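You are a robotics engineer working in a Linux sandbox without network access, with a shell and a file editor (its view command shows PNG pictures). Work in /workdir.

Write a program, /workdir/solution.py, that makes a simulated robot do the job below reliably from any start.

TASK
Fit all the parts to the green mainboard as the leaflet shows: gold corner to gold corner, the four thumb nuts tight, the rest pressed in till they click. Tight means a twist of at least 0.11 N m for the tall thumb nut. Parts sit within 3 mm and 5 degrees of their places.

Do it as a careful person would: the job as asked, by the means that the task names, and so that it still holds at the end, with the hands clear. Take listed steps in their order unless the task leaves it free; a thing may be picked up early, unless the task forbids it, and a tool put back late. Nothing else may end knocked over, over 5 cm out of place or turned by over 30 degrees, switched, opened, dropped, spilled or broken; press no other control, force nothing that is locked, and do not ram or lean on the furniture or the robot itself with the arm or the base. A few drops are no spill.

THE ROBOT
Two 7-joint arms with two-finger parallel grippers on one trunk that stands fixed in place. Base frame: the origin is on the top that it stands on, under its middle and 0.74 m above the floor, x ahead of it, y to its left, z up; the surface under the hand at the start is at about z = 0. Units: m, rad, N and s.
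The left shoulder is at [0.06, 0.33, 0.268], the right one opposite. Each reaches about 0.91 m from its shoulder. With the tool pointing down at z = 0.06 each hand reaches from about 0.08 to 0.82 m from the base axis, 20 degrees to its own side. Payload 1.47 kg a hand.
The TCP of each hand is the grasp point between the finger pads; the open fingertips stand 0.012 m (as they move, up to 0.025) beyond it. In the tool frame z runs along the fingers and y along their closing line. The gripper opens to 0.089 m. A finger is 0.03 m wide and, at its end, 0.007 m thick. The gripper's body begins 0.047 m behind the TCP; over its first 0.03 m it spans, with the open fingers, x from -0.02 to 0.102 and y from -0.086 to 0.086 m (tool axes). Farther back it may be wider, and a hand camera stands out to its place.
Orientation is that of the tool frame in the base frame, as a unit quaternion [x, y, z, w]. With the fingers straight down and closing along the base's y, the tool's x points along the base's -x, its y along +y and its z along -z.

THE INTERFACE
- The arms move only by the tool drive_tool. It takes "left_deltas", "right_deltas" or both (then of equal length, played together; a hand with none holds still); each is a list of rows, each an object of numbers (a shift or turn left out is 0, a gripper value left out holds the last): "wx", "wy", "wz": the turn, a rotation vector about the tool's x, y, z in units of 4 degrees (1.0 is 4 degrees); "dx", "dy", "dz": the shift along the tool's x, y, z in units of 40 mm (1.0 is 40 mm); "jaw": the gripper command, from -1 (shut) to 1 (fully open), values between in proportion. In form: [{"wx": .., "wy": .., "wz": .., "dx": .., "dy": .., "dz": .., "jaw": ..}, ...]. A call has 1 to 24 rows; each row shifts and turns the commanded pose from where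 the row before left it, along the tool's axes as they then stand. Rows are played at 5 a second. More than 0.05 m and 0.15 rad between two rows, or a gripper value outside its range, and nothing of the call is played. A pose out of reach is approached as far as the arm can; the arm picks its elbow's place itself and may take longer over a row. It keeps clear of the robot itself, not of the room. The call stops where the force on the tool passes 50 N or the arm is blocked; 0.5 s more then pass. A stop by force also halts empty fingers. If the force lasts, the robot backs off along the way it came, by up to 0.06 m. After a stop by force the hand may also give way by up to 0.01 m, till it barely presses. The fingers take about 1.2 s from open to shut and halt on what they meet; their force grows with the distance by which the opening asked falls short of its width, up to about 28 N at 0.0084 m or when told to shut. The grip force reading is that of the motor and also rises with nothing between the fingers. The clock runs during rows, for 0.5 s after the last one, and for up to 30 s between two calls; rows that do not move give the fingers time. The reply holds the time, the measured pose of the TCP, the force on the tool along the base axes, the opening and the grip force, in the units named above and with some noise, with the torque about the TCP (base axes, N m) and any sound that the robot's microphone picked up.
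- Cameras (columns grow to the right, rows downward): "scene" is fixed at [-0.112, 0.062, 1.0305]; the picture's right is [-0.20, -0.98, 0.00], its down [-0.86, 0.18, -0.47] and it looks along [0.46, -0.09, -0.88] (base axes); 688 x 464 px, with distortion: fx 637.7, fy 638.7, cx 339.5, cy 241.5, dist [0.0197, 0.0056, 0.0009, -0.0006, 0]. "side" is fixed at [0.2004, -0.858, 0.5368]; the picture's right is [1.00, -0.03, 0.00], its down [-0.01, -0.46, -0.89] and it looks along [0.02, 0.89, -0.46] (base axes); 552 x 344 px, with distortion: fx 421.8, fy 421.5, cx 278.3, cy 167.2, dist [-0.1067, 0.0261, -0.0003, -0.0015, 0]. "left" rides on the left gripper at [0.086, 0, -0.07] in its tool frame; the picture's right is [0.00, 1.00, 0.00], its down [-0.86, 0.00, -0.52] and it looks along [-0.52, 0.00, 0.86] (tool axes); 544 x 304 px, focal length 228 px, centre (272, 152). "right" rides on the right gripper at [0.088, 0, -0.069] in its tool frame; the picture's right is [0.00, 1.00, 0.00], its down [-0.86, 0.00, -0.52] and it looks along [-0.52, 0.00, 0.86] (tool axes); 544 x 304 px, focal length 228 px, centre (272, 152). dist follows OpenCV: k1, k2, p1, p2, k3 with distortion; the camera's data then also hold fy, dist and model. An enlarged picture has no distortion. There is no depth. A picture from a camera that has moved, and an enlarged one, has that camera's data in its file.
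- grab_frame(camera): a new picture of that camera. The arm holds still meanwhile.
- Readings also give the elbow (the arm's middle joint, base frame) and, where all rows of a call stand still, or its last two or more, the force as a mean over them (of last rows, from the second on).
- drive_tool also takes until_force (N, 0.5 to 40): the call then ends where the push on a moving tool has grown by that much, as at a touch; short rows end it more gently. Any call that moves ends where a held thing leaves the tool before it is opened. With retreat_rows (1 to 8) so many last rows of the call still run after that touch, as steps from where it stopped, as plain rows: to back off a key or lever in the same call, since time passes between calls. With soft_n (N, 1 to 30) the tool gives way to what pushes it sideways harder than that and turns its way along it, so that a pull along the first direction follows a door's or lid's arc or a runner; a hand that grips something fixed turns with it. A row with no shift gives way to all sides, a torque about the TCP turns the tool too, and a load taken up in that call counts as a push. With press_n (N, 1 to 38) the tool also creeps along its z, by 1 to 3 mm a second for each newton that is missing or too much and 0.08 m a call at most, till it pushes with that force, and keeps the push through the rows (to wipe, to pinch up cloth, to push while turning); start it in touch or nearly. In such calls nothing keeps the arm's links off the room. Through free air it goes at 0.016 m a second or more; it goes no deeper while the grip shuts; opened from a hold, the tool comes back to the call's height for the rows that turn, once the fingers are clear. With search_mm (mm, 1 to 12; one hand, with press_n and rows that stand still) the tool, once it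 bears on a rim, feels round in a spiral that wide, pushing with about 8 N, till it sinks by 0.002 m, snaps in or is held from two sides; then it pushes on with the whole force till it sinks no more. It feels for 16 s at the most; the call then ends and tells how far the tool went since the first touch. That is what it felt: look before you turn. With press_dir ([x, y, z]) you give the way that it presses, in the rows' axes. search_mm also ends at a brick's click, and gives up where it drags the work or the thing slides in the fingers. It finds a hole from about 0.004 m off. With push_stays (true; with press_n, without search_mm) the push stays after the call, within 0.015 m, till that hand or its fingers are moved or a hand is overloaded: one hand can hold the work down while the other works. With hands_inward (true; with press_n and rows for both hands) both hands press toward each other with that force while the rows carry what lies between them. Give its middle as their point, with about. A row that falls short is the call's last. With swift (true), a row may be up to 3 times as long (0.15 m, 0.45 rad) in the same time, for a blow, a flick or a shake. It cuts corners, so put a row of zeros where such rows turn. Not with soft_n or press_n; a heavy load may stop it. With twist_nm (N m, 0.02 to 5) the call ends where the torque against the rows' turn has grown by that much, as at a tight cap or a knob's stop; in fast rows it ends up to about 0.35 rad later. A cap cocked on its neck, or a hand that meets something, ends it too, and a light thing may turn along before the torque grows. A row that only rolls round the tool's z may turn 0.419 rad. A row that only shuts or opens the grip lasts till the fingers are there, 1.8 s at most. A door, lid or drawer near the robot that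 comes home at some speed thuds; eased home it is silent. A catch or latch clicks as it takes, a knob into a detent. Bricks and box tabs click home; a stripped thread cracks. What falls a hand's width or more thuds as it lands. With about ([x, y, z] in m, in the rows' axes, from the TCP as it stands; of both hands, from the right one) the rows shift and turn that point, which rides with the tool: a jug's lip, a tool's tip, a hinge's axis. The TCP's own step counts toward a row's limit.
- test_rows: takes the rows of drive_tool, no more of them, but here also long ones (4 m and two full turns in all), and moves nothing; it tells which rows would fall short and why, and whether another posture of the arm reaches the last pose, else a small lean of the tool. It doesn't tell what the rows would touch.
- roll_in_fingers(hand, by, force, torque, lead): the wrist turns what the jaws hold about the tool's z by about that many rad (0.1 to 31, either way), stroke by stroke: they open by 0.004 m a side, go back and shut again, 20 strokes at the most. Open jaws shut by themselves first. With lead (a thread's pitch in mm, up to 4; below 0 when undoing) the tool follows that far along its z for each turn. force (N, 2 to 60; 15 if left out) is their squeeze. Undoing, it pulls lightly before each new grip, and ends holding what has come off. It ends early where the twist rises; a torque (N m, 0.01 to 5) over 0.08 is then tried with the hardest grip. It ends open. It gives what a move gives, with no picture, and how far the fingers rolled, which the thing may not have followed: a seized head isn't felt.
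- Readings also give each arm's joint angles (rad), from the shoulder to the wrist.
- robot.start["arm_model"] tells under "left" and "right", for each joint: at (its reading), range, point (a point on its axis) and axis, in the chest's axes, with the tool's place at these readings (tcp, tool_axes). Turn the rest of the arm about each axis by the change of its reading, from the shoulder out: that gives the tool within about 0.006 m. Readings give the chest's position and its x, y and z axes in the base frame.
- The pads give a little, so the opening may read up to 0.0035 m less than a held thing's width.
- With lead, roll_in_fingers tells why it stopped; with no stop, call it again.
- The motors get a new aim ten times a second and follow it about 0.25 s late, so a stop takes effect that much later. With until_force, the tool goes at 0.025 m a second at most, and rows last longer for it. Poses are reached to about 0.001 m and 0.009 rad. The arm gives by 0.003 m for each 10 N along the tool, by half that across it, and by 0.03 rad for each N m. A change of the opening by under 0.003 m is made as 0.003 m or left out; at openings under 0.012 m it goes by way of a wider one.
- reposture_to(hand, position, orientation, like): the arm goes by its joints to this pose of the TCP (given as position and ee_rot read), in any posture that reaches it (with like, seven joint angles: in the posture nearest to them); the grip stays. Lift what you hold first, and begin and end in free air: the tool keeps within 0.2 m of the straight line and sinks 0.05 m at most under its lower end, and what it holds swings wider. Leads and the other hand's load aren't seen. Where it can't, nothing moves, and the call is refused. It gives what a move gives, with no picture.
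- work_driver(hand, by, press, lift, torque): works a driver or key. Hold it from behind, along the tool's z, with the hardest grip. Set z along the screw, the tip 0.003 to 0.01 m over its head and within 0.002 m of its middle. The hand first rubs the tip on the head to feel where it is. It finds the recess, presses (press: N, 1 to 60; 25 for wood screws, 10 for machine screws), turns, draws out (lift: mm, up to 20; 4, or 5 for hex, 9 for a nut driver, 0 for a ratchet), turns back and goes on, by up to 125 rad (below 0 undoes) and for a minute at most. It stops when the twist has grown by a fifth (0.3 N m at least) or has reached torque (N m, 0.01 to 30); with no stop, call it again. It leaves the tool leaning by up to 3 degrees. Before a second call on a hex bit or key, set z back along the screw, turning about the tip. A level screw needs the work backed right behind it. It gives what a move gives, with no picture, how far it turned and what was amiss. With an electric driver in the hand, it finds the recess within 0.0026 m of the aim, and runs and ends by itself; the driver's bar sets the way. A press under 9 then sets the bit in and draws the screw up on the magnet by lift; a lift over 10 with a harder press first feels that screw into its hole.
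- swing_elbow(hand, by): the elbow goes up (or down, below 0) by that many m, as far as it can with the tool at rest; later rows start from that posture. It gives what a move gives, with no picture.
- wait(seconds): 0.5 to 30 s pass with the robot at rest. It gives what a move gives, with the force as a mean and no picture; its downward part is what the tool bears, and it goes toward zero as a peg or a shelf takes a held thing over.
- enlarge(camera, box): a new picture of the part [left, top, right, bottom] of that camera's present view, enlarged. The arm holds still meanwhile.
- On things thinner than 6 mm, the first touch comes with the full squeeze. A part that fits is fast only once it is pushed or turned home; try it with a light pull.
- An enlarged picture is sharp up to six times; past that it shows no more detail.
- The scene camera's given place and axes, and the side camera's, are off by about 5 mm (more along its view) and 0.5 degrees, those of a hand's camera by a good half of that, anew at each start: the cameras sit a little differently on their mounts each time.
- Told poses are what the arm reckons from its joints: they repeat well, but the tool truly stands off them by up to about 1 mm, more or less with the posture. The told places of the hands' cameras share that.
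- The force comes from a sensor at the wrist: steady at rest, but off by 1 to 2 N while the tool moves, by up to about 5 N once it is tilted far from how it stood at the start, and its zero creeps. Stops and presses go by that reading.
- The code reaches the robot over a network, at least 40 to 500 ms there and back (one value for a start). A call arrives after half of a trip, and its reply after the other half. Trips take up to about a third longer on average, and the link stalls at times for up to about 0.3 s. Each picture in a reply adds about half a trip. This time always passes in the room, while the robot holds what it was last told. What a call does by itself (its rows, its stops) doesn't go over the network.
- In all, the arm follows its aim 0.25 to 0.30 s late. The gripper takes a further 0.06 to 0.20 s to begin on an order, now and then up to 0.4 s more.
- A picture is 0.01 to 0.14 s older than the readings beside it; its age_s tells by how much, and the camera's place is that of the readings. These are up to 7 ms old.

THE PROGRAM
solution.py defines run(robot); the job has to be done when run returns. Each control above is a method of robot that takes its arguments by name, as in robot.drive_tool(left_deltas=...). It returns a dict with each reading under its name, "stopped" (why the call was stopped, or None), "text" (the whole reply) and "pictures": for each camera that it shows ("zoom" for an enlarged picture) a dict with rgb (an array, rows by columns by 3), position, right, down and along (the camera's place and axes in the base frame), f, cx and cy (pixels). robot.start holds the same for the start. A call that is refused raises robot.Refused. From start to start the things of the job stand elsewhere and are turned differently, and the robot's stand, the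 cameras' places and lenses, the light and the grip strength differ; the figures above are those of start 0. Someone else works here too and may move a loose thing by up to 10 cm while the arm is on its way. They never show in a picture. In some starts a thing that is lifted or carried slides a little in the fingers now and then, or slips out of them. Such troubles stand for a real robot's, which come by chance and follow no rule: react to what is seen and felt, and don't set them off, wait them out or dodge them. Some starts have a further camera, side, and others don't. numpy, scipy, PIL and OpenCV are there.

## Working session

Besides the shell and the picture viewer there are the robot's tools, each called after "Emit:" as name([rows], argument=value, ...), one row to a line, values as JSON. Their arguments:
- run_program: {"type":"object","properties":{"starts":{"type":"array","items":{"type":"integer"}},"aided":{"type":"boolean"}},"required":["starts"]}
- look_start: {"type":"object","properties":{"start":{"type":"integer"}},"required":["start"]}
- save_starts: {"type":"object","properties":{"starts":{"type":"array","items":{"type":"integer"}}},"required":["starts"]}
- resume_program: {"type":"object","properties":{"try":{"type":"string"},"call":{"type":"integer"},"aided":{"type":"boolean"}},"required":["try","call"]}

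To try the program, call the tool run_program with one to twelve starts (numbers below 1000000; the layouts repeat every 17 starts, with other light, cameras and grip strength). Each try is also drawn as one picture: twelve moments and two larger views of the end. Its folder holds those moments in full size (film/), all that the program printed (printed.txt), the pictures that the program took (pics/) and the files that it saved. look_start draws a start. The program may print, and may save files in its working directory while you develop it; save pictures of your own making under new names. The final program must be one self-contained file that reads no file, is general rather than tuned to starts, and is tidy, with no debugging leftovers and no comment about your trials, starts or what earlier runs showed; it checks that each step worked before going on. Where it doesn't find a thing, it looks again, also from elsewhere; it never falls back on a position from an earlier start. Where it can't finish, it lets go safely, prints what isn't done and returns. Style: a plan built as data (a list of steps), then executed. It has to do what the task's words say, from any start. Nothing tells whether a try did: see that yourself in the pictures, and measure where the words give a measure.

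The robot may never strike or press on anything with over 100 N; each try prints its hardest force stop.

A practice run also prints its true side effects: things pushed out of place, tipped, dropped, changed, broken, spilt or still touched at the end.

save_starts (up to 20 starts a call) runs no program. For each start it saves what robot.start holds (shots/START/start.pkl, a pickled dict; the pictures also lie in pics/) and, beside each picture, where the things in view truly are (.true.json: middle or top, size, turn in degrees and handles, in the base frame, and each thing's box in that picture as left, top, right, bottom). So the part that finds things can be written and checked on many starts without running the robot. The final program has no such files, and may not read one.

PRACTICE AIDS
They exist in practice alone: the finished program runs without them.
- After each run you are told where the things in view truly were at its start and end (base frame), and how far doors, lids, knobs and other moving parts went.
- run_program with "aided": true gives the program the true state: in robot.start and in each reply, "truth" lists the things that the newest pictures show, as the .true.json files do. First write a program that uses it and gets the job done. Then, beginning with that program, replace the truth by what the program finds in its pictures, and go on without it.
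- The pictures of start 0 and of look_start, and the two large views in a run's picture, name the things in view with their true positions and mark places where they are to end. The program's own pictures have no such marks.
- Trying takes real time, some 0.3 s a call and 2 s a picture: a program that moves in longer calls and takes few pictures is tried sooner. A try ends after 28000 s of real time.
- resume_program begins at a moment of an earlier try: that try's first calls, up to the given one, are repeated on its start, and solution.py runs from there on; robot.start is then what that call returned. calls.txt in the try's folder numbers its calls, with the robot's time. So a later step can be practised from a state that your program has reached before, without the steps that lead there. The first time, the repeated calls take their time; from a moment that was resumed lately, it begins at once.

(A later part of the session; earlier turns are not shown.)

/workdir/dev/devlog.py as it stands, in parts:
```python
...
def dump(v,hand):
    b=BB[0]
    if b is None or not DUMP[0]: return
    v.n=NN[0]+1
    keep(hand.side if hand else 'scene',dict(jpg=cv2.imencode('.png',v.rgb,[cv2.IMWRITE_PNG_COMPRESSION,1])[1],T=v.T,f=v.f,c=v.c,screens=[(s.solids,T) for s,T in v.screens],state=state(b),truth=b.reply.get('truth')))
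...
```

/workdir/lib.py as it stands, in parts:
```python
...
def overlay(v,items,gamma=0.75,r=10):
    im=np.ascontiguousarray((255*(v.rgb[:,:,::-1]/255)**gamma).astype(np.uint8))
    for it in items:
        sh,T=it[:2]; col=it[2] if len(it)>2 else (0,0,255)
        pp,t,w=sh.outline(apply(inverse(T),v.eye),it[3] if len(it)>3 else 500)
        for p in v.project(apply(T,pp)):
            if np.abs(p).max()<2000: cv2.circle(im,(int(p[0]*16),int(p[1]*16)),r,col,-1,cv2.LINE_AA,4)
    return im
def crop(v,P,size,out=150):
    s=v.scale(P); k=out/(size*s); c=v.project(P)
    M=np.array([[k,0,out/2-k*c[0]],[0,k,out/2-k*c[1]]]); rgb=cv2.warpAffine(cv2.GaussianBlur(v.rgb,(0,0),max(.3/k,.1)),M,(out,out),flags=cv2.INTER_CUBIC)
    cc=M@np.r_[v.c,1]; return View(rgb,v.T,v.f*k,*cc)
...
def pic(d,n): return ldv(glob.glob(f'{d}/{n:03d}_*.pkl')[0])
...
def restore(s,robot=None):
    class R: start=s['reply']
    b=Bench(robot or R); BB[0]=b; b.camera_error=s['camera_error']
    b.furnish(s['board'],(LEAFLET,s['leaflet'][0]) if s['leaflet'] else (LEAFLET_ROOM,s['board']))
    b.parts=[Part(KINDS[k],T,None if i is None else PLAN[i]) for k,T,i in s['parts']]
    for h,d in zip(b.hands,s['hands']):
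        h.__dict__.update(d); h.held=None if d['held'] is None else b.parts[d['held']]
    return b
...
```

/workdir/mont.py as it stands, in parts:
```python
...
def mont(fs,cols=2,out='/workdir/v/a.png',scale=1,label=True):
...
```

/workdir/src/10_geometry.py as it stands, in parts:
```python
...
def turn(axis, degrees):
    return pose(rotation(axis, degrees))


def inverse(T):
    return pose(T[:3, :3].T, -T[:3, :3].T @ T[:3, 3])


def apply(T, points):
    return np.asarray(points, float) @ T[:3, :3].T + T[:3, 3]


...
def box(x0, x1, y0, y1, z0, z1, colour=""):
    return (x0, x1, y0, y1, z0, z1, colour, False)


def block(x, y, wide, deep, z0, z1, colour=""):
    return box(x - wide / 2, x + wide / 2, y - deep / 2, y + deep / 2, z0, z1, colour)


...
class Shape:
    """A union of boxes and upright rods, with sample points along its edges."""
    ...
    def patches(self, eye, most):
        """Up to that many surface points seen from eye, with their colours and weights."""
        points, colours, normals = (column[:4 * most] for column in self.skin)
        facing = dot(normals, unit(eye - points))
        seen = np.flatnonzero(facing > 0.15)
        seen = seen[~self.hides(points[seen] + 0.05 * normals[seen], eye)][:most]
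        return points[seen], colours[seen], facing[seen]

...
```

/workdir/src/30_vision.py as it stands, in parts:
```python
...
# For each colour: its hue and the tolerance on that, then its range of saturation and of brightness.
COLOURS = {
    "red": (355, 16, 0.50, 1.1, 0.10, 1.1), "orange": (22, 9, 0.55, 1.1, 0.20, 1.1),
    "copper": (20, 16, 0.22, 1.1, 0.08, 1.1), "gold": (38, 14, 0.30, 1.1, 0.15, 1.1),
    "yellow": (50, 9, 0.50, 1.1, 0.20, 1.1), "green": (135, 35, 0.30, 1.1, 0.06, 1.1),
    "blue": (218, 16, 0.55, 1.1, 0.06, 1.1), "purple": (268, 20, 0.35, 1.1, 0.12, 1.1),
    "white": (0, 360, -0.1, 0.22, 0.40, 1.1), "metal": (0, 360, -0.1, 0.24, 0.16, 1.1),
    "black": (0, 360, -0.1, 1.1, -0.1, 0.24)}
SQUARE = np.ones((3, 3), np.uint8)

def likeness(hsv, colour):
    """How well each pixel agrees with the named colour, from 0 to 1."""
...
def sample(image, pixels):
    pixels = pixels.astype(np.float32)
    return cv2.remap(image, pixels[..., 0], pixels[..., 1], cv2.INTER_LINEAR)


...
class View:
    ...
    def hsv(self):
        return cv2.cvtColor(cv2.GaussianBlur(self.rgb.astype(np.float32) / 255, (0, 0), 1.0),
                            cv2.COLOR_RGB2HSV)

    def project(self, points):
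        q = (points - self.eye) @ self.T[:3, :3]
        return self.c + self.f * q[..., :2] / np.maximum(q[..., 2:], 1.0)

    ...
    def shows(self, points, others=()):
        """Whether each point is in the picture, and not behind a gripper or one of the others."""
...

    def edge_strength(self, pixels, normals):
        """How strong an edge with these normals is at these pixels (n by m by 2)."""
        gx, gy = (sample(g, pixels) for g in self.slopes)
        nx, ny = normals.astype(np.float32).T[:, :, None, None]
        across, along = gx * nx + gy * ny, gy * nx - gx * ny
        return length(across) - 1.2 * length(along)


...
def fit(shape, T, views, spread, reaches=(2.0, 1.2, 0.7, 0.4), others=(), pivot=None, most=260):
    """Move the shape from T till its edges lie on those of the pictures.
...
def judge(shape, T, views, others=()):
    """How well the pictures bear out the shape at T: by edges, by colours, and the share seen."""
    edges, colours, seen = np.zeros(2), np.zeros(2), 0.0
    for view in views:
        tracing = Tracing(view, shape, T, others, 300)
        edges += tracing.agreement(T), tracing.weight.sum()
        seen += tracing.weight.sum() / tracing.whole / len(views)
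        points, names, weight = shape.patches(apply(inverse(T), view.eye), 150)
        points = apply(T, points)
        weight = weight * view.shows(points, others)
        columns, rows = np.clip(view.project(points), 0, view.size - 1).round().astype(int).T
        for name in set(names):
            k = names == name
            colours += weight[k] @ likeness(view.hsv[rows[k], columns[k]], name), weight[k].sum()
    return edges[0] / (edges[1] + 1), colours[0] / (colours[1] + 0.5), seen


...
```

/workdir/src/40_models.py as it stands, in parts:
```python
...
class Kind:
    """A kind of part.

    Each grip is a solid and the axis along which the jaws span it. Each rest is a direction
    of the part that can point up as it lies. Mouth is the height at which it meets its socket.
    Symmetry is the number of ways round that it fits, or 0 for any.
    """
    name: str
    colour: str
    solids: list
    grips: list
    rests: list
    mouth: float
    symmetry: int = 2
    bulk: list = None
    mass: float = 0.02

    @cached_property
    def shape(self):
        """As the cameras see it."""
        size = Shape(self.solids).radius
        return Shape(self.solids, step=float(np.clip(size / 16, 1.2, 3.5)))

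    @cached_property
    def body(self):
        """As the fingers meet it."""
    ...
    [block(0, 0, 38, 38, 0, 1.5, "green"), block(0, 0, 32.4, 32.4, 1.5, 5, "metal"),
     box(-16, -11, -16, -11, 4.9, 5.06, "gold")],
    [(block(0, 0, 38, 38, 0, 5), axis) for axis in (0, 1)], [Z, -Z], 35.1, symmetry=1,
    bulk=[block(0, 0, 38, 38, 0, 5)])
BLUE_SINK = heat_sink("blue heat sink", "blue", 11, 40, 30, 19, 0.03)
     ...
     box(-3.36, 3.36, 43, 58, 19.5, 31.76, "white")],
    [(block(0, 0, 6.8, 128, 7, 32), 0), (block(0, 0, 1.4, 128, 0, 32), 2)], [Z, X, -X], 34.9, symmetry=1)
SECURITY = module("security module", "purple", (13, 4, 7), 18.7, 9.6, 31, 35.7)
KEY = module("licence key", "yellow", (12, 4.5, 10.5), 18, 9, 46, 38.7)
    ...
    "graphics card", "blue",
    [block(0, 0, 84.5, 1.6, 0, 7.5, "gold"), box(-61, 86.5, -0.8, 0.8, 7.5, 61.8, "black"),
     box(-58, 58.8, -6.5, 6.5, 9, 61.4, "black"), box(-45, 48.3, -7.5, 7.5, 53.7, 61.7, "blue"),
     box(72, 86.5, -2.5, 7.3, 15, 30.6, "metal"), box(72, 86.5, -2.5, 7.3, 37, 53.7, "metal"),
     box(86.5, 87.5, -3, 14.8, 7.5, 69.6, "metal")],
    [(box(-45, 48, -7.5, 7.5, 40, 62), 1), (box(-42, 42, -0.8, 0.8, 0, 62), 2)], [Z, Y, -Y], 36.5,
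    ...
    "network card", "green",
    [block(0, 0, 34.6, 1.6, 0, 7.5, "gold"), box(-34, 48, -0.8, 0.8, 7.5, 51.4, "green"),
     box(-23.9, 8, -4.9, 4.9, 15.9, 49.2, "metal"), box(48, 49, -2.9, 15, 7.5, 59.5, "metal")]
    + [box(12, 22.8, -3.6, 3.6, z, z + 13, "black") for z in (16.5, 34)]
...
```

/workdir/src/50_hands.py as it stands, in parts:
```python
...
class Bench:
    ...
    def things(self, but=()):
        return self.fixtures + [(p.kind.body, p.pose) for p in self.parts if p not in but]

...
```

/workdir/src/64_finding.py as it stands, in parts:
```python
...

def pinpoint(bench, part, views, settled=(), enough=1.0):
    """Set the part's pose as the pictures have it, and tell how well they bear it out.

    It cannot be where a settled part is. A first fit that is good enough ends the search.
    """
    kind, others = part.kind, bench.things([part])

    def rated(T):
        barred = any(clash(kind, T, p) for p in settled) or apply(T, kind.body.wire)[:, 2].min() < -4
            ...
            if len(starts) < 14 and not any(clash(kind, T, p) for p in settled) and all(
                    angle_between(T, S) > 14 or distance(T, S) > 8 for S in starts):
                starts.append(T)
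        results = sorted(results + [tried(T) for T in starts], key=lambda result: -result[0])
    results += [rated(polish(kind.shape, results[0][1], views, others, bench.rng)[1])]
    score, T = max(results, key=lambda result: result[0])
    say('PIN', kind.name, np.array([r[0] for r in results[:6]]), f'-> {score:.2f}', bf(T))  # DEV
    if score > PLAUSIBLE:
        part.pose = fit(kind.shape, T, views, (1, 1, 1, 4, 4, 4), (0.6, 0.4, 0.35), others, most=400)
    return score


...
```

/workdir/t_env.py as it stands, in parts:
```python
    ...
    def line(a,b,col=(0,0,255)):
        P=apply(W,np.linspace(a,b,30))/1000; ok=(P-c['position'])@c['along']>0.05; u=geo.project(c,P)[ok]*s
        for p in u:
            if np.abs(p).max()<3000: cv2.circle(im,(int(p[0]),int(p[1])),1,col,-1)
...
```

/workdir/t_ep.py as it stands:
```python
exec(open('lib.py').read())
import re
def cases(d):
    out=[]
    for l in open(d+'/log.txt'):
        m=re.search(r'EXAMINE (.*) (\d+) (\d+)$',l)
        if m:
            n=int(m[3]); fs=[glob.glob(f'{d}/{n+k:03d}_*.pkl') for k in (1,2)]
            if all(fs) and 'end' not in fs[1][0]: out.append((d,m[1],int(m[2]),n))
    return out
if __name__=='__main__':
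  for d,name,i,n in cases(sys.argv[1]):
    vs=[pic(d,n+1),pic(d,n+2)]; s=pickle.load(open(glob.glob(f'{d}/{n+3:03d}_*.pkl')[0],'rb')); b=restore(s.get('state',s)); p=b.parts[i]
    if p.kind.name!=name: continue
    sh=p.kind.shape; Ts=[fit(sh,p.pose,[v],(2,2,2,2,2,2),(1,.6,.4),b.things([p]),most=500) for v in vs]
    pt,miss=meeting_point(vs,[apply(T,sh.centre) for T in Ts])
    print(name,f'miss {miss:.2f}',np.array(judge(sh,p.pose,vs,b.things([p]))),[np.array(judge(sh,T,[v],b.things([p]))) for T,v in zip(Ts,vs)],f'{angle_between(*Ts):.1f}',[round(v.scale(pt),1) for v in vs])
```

```bash
cd /workdir && time python t_pin.py 'runs/01[34]*' graphics network proc
```

```text
 0 22 processo 1.4s [0.54 0.52 0.52 0.52 0.51 0.36] -> 0.54 [-290.2  -79.    21.2] d[ 1.1 -0.   0.2] tilt 2/0
 0 49 graphics 1.8s [0.36 0.35 0.35 0.19 0.17 0.16] -> 0.36 [-243.4   55.5   11.5] d[-1.1  0.8  0.6] tilt 5/0
 0 52 network  1.5s [0.63 0.63 0.48 0.47 0.35 0.3 ] -> 0.63 [-318.3  117.9   16.8] d[0.9 0.3 1. ] tilt 89/91
 3 23 processo 1.2s [0.52 0.48 0.46 0.46 0.45 0.43] -> 0.55 [-289.   -79.9   22. ] d[-0.  -0.5 -0.7] tilt 1/0
 3 50 graphics 1.7s [0.42 0.42 0.34 0.25 0.15 0.14] -> 0.42 [-242.9   50.    12.3] d[-0.3 -0.4 -0.1] tilt 0/0
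 3 52 network  1.5s [0.5  0.23 0.22 0.21 0.18 0.17] -> 0.50 [-233.2   95.9   12.8] d[ 0.1 -0.3 -0.6] tilt 0/0
 6 20 processo 1.3s [0.52 0.51 0.5  0.5  0.41 0.38] -> 0.52 [-290.2  -80.6   21.3] d[-0.  -1.2  0.1] tilt 1/0
 6 47 graphics 1.7s [0.42 0.42 0.32 0.25 0.17 0.16] -> 0.42 [-243.9   50.    11.6] d[-0.9 -0.7  0.5] tilt 0/0
 6 49 network  1.4s [0.49 0.24 0.23 0.22 0.19 0.18] -> 0.49 [-233.8   96.    11.5] d[-0.3 -0.4  0.7] tilt 0/0
 8 20 processo 1.2s [0.53 0.51 0.51 0.5  0.5  0.48] -> 0.53 [-289.5  -80.    21.9] d[-0.4 -0.5 -0.5] tilt 1/0
 8 46 graphics 1.6s [0.42 0.42 0.34 0.25 0.24 0.23] -> 0.42 [-243.5   49.9   12. ] d[-0.7 -0.3  0.2] tilt 0/0
 8 48 network  1.4s [0.6  0.59 0.4  0.25 0.24 0.22] -> 0.60 [-266.8  107.3   19.8] d[-0.7  0.5  0.1] tilt 76/103
10 20 processo 1.2s [0.57 0.56 0.56 0.55 0.46 0.45] -> 0.58 [-290.   -79.8   21.8] d[ 0.6  0.7 -0.4] tilt 0/0
10 46 graphics 1.6s [0.33 0.33 0.27 0.25 0.13 0.13] -> 0.33 [-243.6   50.3   13.1] d[-0.1  1.3 -1.1] tilt 0/0
10 49 network  1.4s [0.67 0.66 0.66 0.41 0.4  0.37] -> 0.67 [-247.   136.2   13.8] d[ 1.   1.8 -0.6] tilt 90/90
11 26 processo 1.1s [0.54 0.51 0.49 0.47 0.42 0.41] -> 0.54 [-290.8  -79.4   21.4] d[ 0.6 -1.7  0.1] tilt 1/0
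11 52 graphics 1.5s [0.42 0.36 0.34 0.21 0.2  0.17] -> 0.46 [-270.2  116.7   19.3] d[ 0.6 -1.6  0. ] tilt 84/95
11 54 network  1.3s [0.5  0.5  0.39 0.26 0.26 0.24] -> 0.50 [-185.    97.7   23.8] d[ 0.2 -1.9  0.4] tilt 73/107
12 22 processo 1.4s [0.54 0.53 0.52 0.51 0.43 0.42] -> 0.56 [-289.8  -80.4   21.8] d[ 0.9  0.1 -0.2] tilt 1/0
12 48 network  1.4s [0.57 0.57 0.44 0.37 0.37 0.37] -> 0.57 [-307.9  132.1   15.3] d[ 1.1  0.9 -0. ] tilt 90/90
13 22 processo 1.2s [0.61 0.6  0.58 0.56 0.45 0.44] -> 0.63 [-290.2  -79.4   21.6] d[ 0.8  0.4 -0.1] tilt 1/0
13 48 graphics 1.4s [0.39 0.26 0.26 0.2  0.19 0.18] -> 0.39 [-359.2  124.9    6.1] d[1.3 1.6 3.7] tilt 81/73
13 50 network  1.3s [0.53 0.32 0.28 0.22 0.19 0.17] -> 0.53 [-233.9   96.8   11.6] d[0.6 0.9 0.6] tilt 0/0
16 21 processo 1.1s [0.54 0.51 0.49 0.47 0.47 0.41] -> 0.54 [-290.   -80.3   21.7] d[-0.8 -1.1 -0.3] tilt 1/0
16 47 graphics 1.6s [0.38 0.38 0.35 0.27 0.26 0.21] -> 0.38 [-245.7   54.8   13.3] d[-3.3 -1.5 -0.9] tilt 5/0
16 49 network  1.3s [0.5  0.5  0.26 0.25 0.24 0.23] -> 0.50 [-234.1   95.8   11.9] d[-0.9 -0.8  0.2] tilt 0/0
real	0m19.615s
user	0m37.156s
sys	0m0.345s
```

View /workdir/v/a.png

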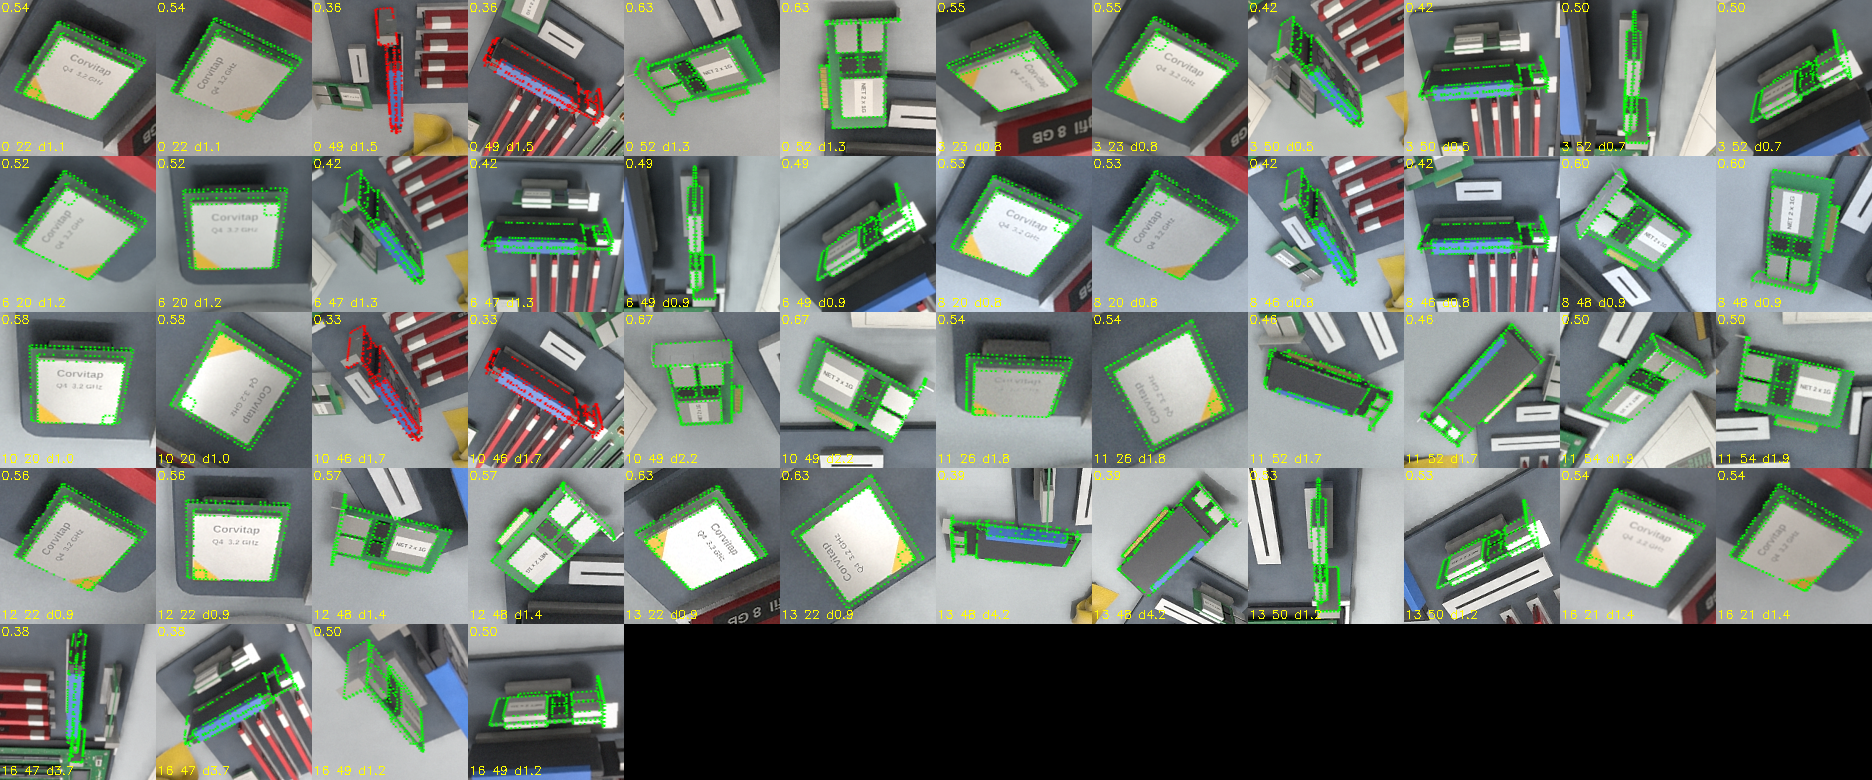

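```bash
cd /workdir && cat > t_g.py <<'E'
exec(open('t_ep.py').read().split("if __name__")[0])
ims=[]
for d,n in (('runs/014_start45',52),('runs/014_start47',48),('runs/014_start37',50)):
    c=[c for c in cases(d) if c[1].startswith('graph')][0]; n=c[3]
    vs=[pic(d,n+2),pic(d,n+1)]; b=restore(vs[1].d['state']); p=b.parts[c[2]]; pinpoint(b,p,vs)
    for v in vs:
        w=crop(v,p.centre,175,560); ims.append(overlay(w,[(p.kind.shape,p.pose,(0,255,0),300)],gamma=.55,r=12))
        print(judge(p.kind.shape,p.pose,[v],b.things([p])))
mont(ims,3)
E
python t_g.py
```

```text
(np.float64(0.5911861808749405), np.float64(0.8058420061081618), np.float64(0.9589973132146136))
(np.float64(0.6465346532943885), np.float64(0.3983755339069002), np.float64(0.9758551016352317))
(np.float64(0.5280371162900979), np.float64(0.5456702814190795), np.float64(0.9187073761855824))
(np.float64(0.6260046759749534), np.float64(0.45949474542677954), np.float64(0.942635135800991))
(np.float64(0.5377170846678965), np.float64(0.7836417107521706), np.float64(0.9999999999950492))
(np.float64(0.565265085161536), np.float64(0.681958706073551), np.float64(0.9999999999952784))
```

View /workdir/v/a.png

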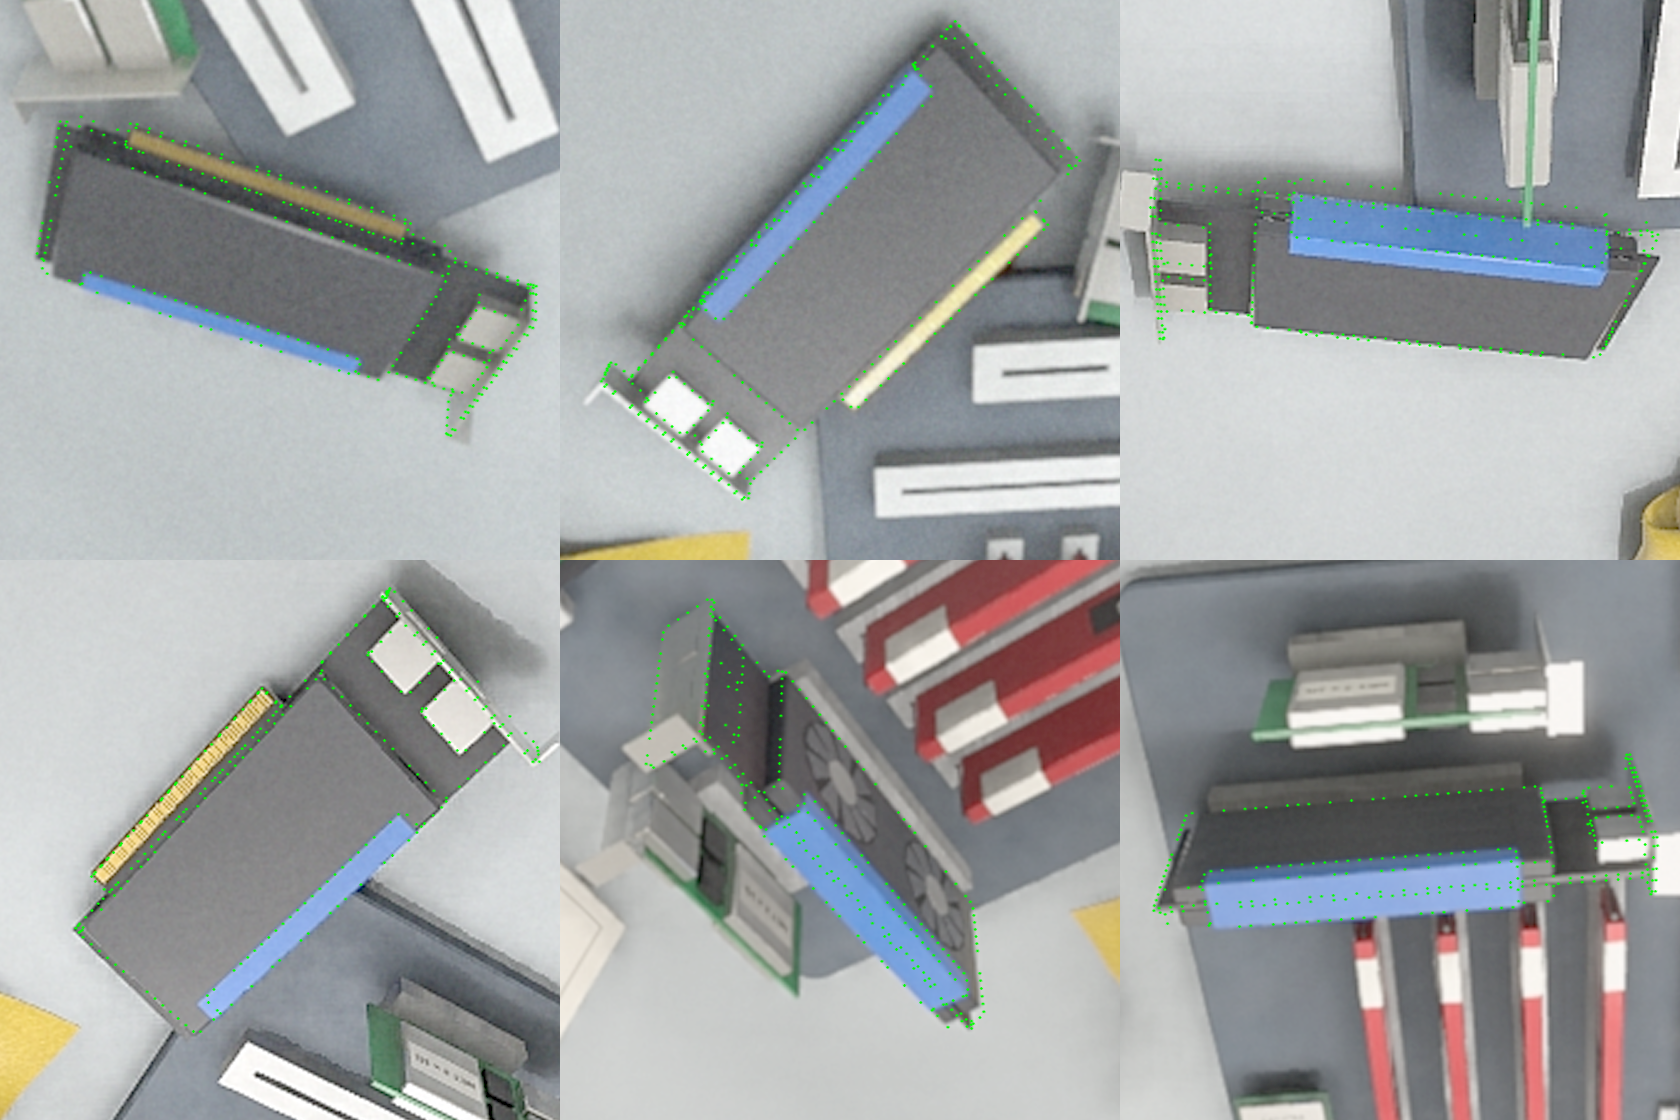

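```bash
cd /workdir && python - <<'E'
s=open('src/40_models.py').read()
s=s.replace('box(-61, 86.5, -0.8, 0.8, 7.5, 61.8, "black"),\n     box(-58, 58.8, -6.5, 6.5, 9, 61.4, "black"), box(-45, 48.3, -7.5, 7.5, 53.7, 61.7, "blue"),','box(-61, 86.5, -0.8, 0.8, 7.5, 61.4, "black"),\n     box(-58, 58.8, -6.5, 6.5, 9, 61.4, "black"), box(-45, 48.3, -7.5, 7.5, 53.7, 61.9, "blue"),')
s=s.replace('box(86.5, 87.5, -3, 14.8, 7.5, 69.6, "metal")],','box(86.5, 87.5, -3, 14.8, 7.5, 69.6, "metal"), box(87.5, 96.5, -3, 14.8, 68.6, 69.6, "metal")],')
s=s.replace('box(48, 49, -2.9, 15, 7.5, 59.5, "metal")]','box(48, 49, -2.9, 15, 7.5, 59.5, "metal"),\n     box(49, 58, -2.9, 15, 58.5, 59.5, "metal")]')
open('src/40_models.py','w').write(s)
E
cat > t_col.py <<'E'
exec(open('t_ep.py').read().split("if __name__")[0])
def one(c):
    d,name,i,n=c; vs=[pic(d,n+2),pic(d,n+1)]; b=restore(vs[1].d['state']); p=b.parts[i]
    m=pinpoint(b,p,vs); out=[]
    for v in vs:
        pts,names,w=p.kind.shape.patches(apply(inverse(p.pose),v.eye),300); P=apply(p.pose,pts); k=v.shows(P,b.things([p]))&(w>.3)
        cc,rr=np.clip(v.project(P),0,v.size-1).round().astype(int).T
        for nm in set(names[k]): out.append((name,nm,v.hsv[rr[k&(names==nm)],cc[k&(names==nm)]]))
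    return out,(c,p.pose,m)
if __name__=='__main__':
    from multiprocessing import Pool
    cs=[c for d in sorted(glob.glob('runs/01[34]*')) for c in cases(d)]
    R=Pool(2).map(one,cs,1); pickle.dump([r[1] for r in R],open('v/poses.pkl','wb')); D={}
    for r,_ in R:
        for a,nm,h in r: D.setdefault((nm,a),[]).append(h)
    for k in sorted(D):
        h=np.vstack(D[k]); hue=(h[:,0]-COLOURS[k[0]][0]+180)%360-180+COLOURS[k[0]][0]
        print(k[0],k[1][:9],len(h),'H',np.percentile(hue,[15,50,85]).round(),'S',np.percentile(h[:,1],[10,25,50,90]),'V',np.percentile(h[:,2],[5,25,50,90]),'L %.2f'%likeness(h,k[0]).mean())
E
time python t_col.py
```

```text
black beeper 598 H [-156. -129.  117.] S [0.02 0.04 0.07 0.23] V [0.04 0.07 0.16 0.31] L 0.73
black graphics  1808 H [-155. -135.   23.] S [0.02 0.03 0.06 0.23] V [0.09 0.12 0.16 0.34] L 0.69
black network c 469 H [-137.   51.  132.] S [0.02 0.03 0.07 0.36] V [0.1  0.13 0.16 0.24] L 0.89
black security  1261 H [-154. -124.   47.] S [0.02 0.03 0.07 0.31] V [0.08 0.15 0.18 0.28] L 0.77
blue blue heat 2832 H [214. 216. 220.] S [0.43 0.65 0.74 0.92] V [0.21 0.29 0.39 0.92] L 0.84
blue graphics  1354 H [219. 220. 222.] S [0.51 0.57 0.62 0.7 ] V [0.38 0.59 0.74 0.88] L 0.79
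copper copper he 3249 H [19. 22. 30.] S [0.26 0.42 0.54 0.74] V [0.32 0.45 0.61 0.92] L 0.90
gold graphics  139 H [39. 41. 51.] S [0.12 0.27 0.41 0.62] V [0.2  0.28 0.38 0.87] L 0.68
gold network c 234 H [ 49.  87. 111.] S [0.21 0.37 0.42 0.56] V [0.24 0.44 0.5  0.7 ] L 0.18
gold processor 162 H [37. 40. 86.] S [0.02 0.04 0.68 0.8 ] V [0.69 0.79 0.84 0.99] L 0.56
green network c 1496 H [124. 136. 144.] S [0.19 0.28 0.41 0.57] V [0.19 0.29 0.41 0.56] L 0.72
green processor 959 H [116. 139. 153.] S [0.13 0.18 0.23 0.31] V [0.16 0.25 0.3  0.42] L 0.17
metal graphics  826 H [-155.   30.  108.] S [0.02 0.04 0.06 0.17] V [0.12 0.23 0.29 0.77] L 0.87
metal narrow he 3443 H [-161. -147.  136.] S [0.01 0.02 0.04 0.13] V [0.19 0.28 0.43 0.96] L 0.98
metal network c 2471 H [-149.   44.  102.] S [0.02 0.04 0.06 0.12] V [0.24 0.36 0.52 0.89] L 0.99
metal processor 3983 H [28. 37. 79.] S [0.03 0.04 0.06 0.14] V [0.31 0.64 0.74 0.97] L 0.94
metal thumb nut 18047 H [-164. -145.  130.] S [0.02 0.03 0.05 0.14] V [0.27 0.45 0.56 0.82] L 0.97
orange boot modu 3775 H [23. 25. 26.] S [0.44 0.58 0.7  0.8 ] V [0.33 0.46 0.54 0.96] L 0.80
purple security  3420 H [257. 262. 265.] S [0.36 0.43 0.49 0.55] V [0.22 0.35 0.6  0.74] L 0.90
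red memory st 3127 H [357. 359. 362.] S [0.13 0.5  0.64 0.76] V [0.12 0.22 0.33 0.91] L 0.74
white beeper 3815 H [ 15.  69. 108.] S [0.02 0.03 0.05 0.09] V [0.31 0.49 0.74 0.95] L 0.84
white memory st 304 H [12. 31. 56.] S [0.   0.03 0.07 0.17] V [0.29 0.4  0.61 0.99] L 0.75
yellow licence k 3941 H [47. 49. 51.] S [0.39 0.57 0.68 0.78] V [0.36 0.44 0.53 0.96] L 0.81
real	1m33.422s
user	3m3.287s
sys	0m0.793s
```

```bash
cd /workdir && cp -r src src_ctx3 && python - <<'E'
import re
def sub(f,a,b,n=1):
    s=open(f).read(); assert a in s,(f,a); open(f,'w').write(s.replace(a,b) if n==0 else s.replace(a,b,n))
f='src/30_vision.py'
s=open(f).read(); i=s.index('COLOURS = {'); j=s.index('SQUARE =')
s=s[:i]+'''COLOURS = {
    "red": (357, 16, 0.42, 1.1, 0.06, 1.1), "orange": (24, 9, 0.45, 1.1, 0.20, 1.1),
    "copper": (21, 16, 0.22, 1.1, 0.08, 1.1), "gold": (40, 14, 0.26, 1.1, 0.13, 1.1),
    "yellow": (49, 9, 0.42, 1.1, 0.20, 1.1), "green": (135, 35, 0.20, 1.1, 0.06, 1.1),
    "blue": (218, 16, 0.46, 1.1, 0.06, 1.1), "purple": (263, 20, 0.31, 1.1, 0.12, 1.1),
    "white": (0, 360, -0.1, 0.22, 0.34, 1.1), "metal": (0, 360, -0.1, 0.24, 0.16, 1.1),
    "black": (0, 360, -0.1, 1.1, -0.1, 0.29)}
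'''+s[j:]
open(f,'w').write(s)
sub(f,'''        columns, rows = np.clip(view.project(points), 0, view.size - 1).round().astype(int).T
        for name in set(names):
            k = names == name
            colours += weight[k] @ likeness(view.hsv[rows[k], columns[k]], name), weight[k].sum()
''','''        for name in set(names):
            k = names == name
            colours += weight[k] @ view.looks(points[k], name), weight[k].sum()
''')
sub(f,'''    def edge_strength(self''','''    def looks(self, points, colour):
        """How well the picture agrees with the colour at each point."""
        columns, rows = np.clip(self.project(points), 0, self.size - 1).round().astype(int).T
        return likeness(self.hsv[rows, columns], colour)

    def edge_strength(self''')
f='src/40_models.py'
sub(f,'''    Symmetry is the number of ways round that it fits, or 0 for any.
''','''    Symmetry is the number of ways round that it fits, or 0 for any. Guises is the number of
    ways round that look alike but for its last solid, a coloured mark.
''')
sub(f,'''    mass: float = 0.02
''','''    mass: float = 0.02
    guises: int = 1
''')
sub(f,'box(-16, -11, -16, -11, 4.9, 5.06, "gold")]','box(-15.9, -10.9, -15.9, -10.9, 4.9, 5.06, "gold")]')
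sub(f,'bulk=[block(0, 0, 38, 38, 0, 5)])','bulk=[block(0, 0, 38, 38, 0, 5)], guises=4)')
sub(f,'[Z, X, -X], 34.9, symmetry=1)','[Z, X, -X], 34.9,\n    symmetry=1, guises=2)')
sub(f,'block(0, 0, 34.6, 1.6, 0, 7.5, "gold")','block(0, 0, 34.6, 1.6, 0, 7.5)')
f='src/64_finding.py'
sub(f,'''def pinpoint(''','''def marked_way(kind, T, views, others):
    """Of the poses that look like T, the one that has the kind's coloured mark where it is seen."""
    if kind.guises == 1:
        return T
    mark = Shape(kind.solids[-1:])

    def agreement(P):
        points = [apply(P, mark.patches(apply(inverse(P), view.eye), 40)[0]) for view in views]
        seen = np.concatenate([view.looks(p, mark.colour[0])[view.shows(p, others)]
                               for view, p in zip(views, points)])
        return (seen.sum() + 1) / (len(seen) + 3)

    return max((T @ turn(Z, 360 * k / kind.guises) for k in range(kind.guises)), key=agreement)


def pinpoint(''')
sub(f,'''        part.pose = fit(kind.shape, T, views, (1, 1, 1, 4, 4, 4), (0.6, 0.4, 0.35), others, most=400)
''','''        part.pose = fit(kind.shape, marked_way(kind, T, views, others), views, (1, 1, 1, 4, 4, 4),
                        (0.6, 0.4, 0.35), others, most=400)
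''')
E
python t_pin.py 'runs/01[34]*' graphics proc mem | cut -c1-120
```

```text
 0 22 processo 1.2s [0.56 0.55 0.55 0.54 0.53 0.52] -> 0.57 [-290.4  -78.8   21.5] d[ 1.  -0.3  0. ] tilt 0/0
 0 39 memory s 1.5s [0.61 0.53 0.38 0.33 0.3  0.29] -> 0.61 [-218.6  -47.6   11.8] d[1.4 0.4 0.4] tilt 0/0
 0 49 graphics 1.5s [0.49 0.49 0.48 0.38 0.33 0.25] -> 0.49 [-242.9   50.3   11.6] d[0.9 5.4 0.6] tilt 1/0
 3 23 processo 1.1s [0.54 0.53 0.5  0.48 0.46 0.44] -> 0.57 [-289.   -79.9   21.9] d[-0.1 -0.5 -0.7] tilt 1/0
 3 39 memory s 1.7s [0.47 0.46 0.36 0.36 0.32 0.31] -> 0.51 [-245.4  -49.8   15.2] d[ 2.   0.7 -3. ] tilt 2/0
 3 50 graphics 1.5s [0.56 0.56 0.47 0.4  0.3  0.27] -> 0.56 [-242.7   50.2   12.1] d[-0.3  4.3 -0.1] tilt 1/0
 6 20 processo 1.1s [0.54 0.54 0.53 0.52 0.42 0.42] -> 0.54 [-290.2  -80.6   21.3] d[-0.  -1.2  0.1] tilt 1/0
 6 37 memory s 1.5s [0.55 0.46 0.43 0.38 0.31 0.3 ] -> 0.55 [-247.2  -48.1   12.1] d[-0.3 -0.7 -0.2] tilt 0/0
 6 47 graphics 1.5s [0.55 0.55 0.53 0.42 0.26 0.23] -> 0.55 [-243.5   50.    11.5] d[-0.9  3.9  0.5] tilt 0/0
 8 20 processo 1.1s [0.54 0.53 0.53 0.53 0.52 0.52] -> 0.54 [-289.7  -79.8   22. ] d[-0.4 -0.7 -0.5] tilt 0/0
 8 36 memory s 1.5s [0.58 0.57 0.42 0.37 0.35 0.32] -> 0.58 [-191.1  -47.5   12.8] d[-0.6 -0.8 -0.7] tilt 1/0
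 8 46 graphics 1.5s [0.54 0.54 0.41 0.28 0.24 0.2 ] -> 0.54 [-243.2   50.    11.8] d[-0.7  4.3  0.3] tilt 0/0
10 20 processo 1.0s [0.61 0.59 0.59 0.58 0.48 0.48] -> 0.61 [-290.   -79.7   21.9] d[ 0.5  0.7 -0.3] tilt 0/0
10 36 memory s 1.5s [0.54 0.36 0.35 0.32 0.31 0.29] -> 0.54 [-163.5  -47.8   11.5] d[0.7 0.9 0.5] tilt 1/0
10 46 graphics 1.5s [0.49 0.49 0.43 0.41 0.28 0.27] -> 0.49 [-243.6   50.4   13.2] d[-0.1  5.8 -1. ] tilt 0/0
11 26 processo 1.1s [0.57 0.51 0.5  0.48 0.45 0.44] -> 0.57 [-290.8  -79.4   21.4] d[ 0.6 -1.7  0.1] tilt 1/0
11 42 memory s 1.5s [0.58 0.53 0.34 0.32 0.29 0.27] -> 0.58 [-247.2  -47.1   11.7] d[ 0.1 -1.2  0.5] tilt 1/0
11 52 graphics 1.5s [0.52 0.31 0.29 0.23 0.22 0.2 ] -> 0.53 [-270.3  117.3   19.1] d[ 3.4 -5.   0. ] tilt 84/95
12 22 processo 1.3s [0.56 0.55 0.55 0.5  0.43 0.42] -> 0.58 [-289.8  -80.6   21.5] d[ 1.   0.1 -0.1] tilt 0/0
12 38 memory s 1.7s [0.58 0.47 0.4  0.37 0.34 0.33] -> 0.58 [-247.7  -47.9   11. ] d[ 0.3 -0.5  1.1] tilt 1/0
13 22 processo 1.3s [0.62 0.61 0.59 0.57 0.46 0.45] -> 0.65 [-290.2  -79.4   21.6] d[ 0.8  0.4 -0.1] tilt 1/0
13 38 memory s 1.6s [0.5  0.46 0.44 0.43 0.35 0.31] -> 0.50 [-219.2  -47.7   12.3] d[ 0.8  0.3 -0.1] tilt 0/0
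13 48 graphics 1.5s [0.56 0.47 0.34 0.28 0.22 0.2 ] -> 0.56 [-359.1  125.1    5.2] d[-3.5  1.4  0.5] tilt 74/73
16 21 processo 1.2s [0.57 0.52 0.51 0.51 0.49 0.49] -> 0.57 [-290.1  -80.3   21.8] d[-0.8 -1.1 -0.3] tilt 1/0
16 37 memory s 1.8s [0.54 0.35 0.31 0.3  0.3  0.27] -> 0.54 [-163.3  -48.1   12.9] d[-0.8 -1.1 -0.8] tilt 2/0
16 47 graphics 1.7s [0.5  0.49 0.48 0.41 0.34 0.27] -> 0.50 [-244.8   48.8   12.9] d[-1.1  3.3 -0.6] tilt 1/0
```

View /workdir/v/a.png

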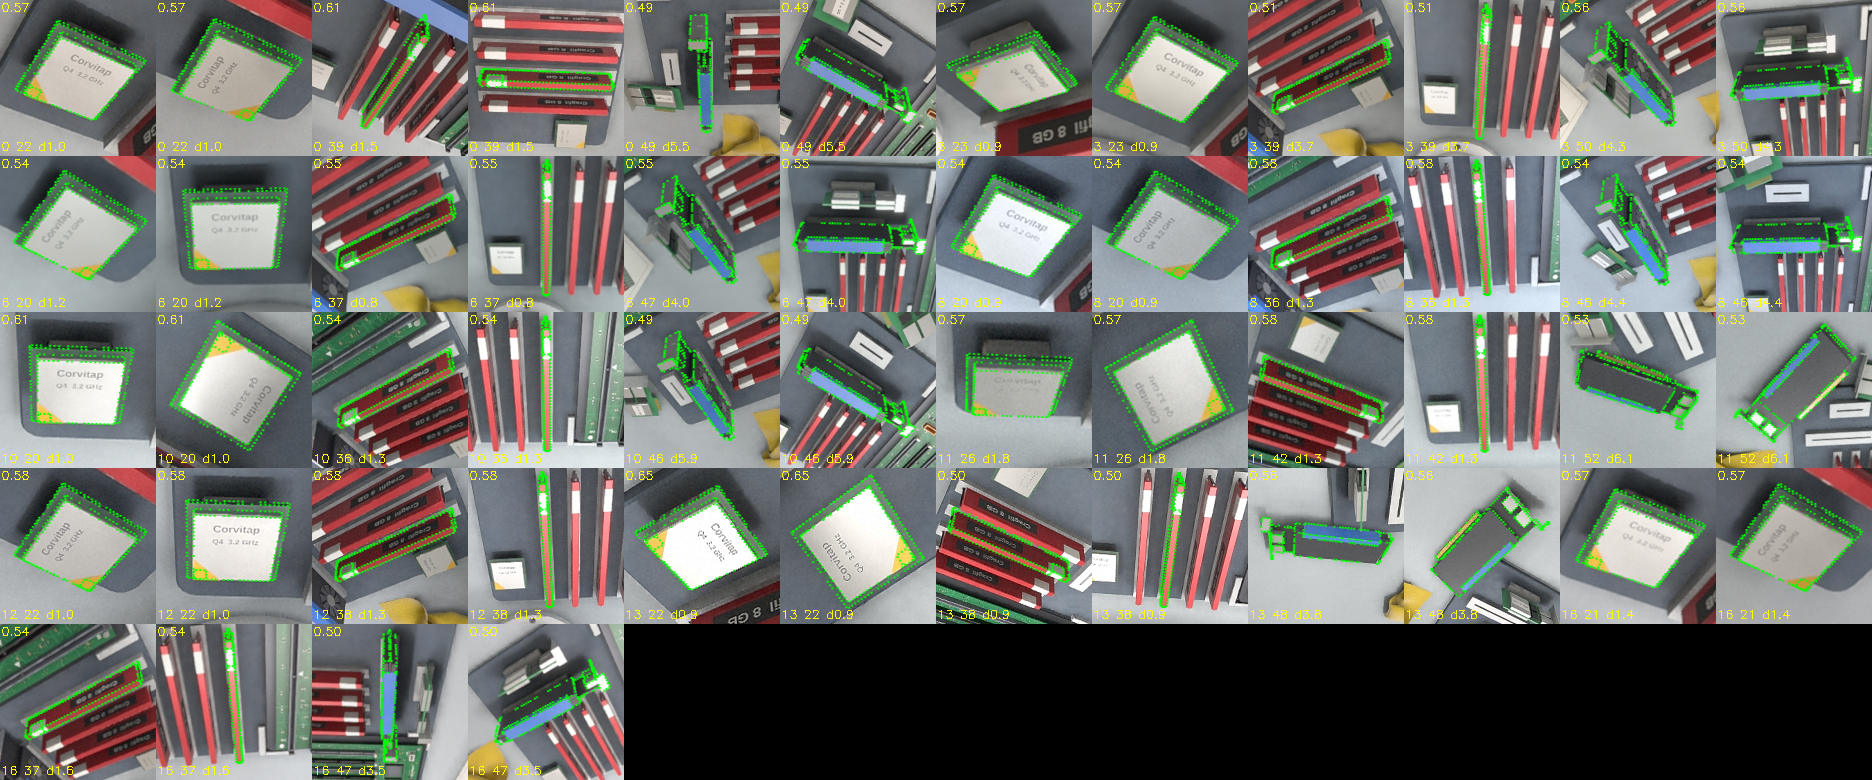

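```bash
cd /workdir && cat > t_g.py <<'E'
exec(open('t_ep.py').read().split("if __name__")[0])
ims=[]
for d in ('runs/014_start37','runs/014_start42','runs/014_start45'):
    c=[c for c in cases(d) if c[1].startswith('mem')][0]; n=c[3]
    vs=[pic(d,n+2),pic(d,n+1)]; b=restore(vs[1].d['state']); p=b.parts[c[2]]; pinpoint(b,p,vs)
    v=max(vs,key=lambda v:abs(apply(inverse(p.pose),v.eye)[0])); sx=np.sign(apply(inverse(p.pose),v.eye)[0])
    yy,zz=np.meshgrid(np.arange(-72,72,.125),np.arange(36,-4,-.125)); P=apply(p.pose,np.stack([0*yy+3.3*sx,yy,zz],-1))
    im=sample(v.rgb,v.project(P))[:,:,::-1]; im=np.ascontiguousarray((255*(im/255)**.6).astype(np.uint8))
    for y in range(-70,71,10): cv2.line(im,(int((y+72)*8),0),(int((y+72)*8),12),(0,255,0)); cv2.putText(im,str(y),(int((y+72)*8)+2,22),0,.4,(0,255,0))
    for z in range(0,36,5): cv2.line(im,(0,int((36-z)*8)),(14,int((36-z)*8)),(0,255,0)); cv2.putText(im,str(z),(16,int((36-z)*8)+4),0,.4,(0,255,0))
    ims.append(im); print(sx,apply(inverse(p.pose),v.eye))
mont(ims,1)
E
python t_g.py
```

```text
1.0 [ 175.87 -105.73  280.35]
1.0 [177.27 -92.04 274.74]
-1.0 [-192.06  -87.87  266.59]
```

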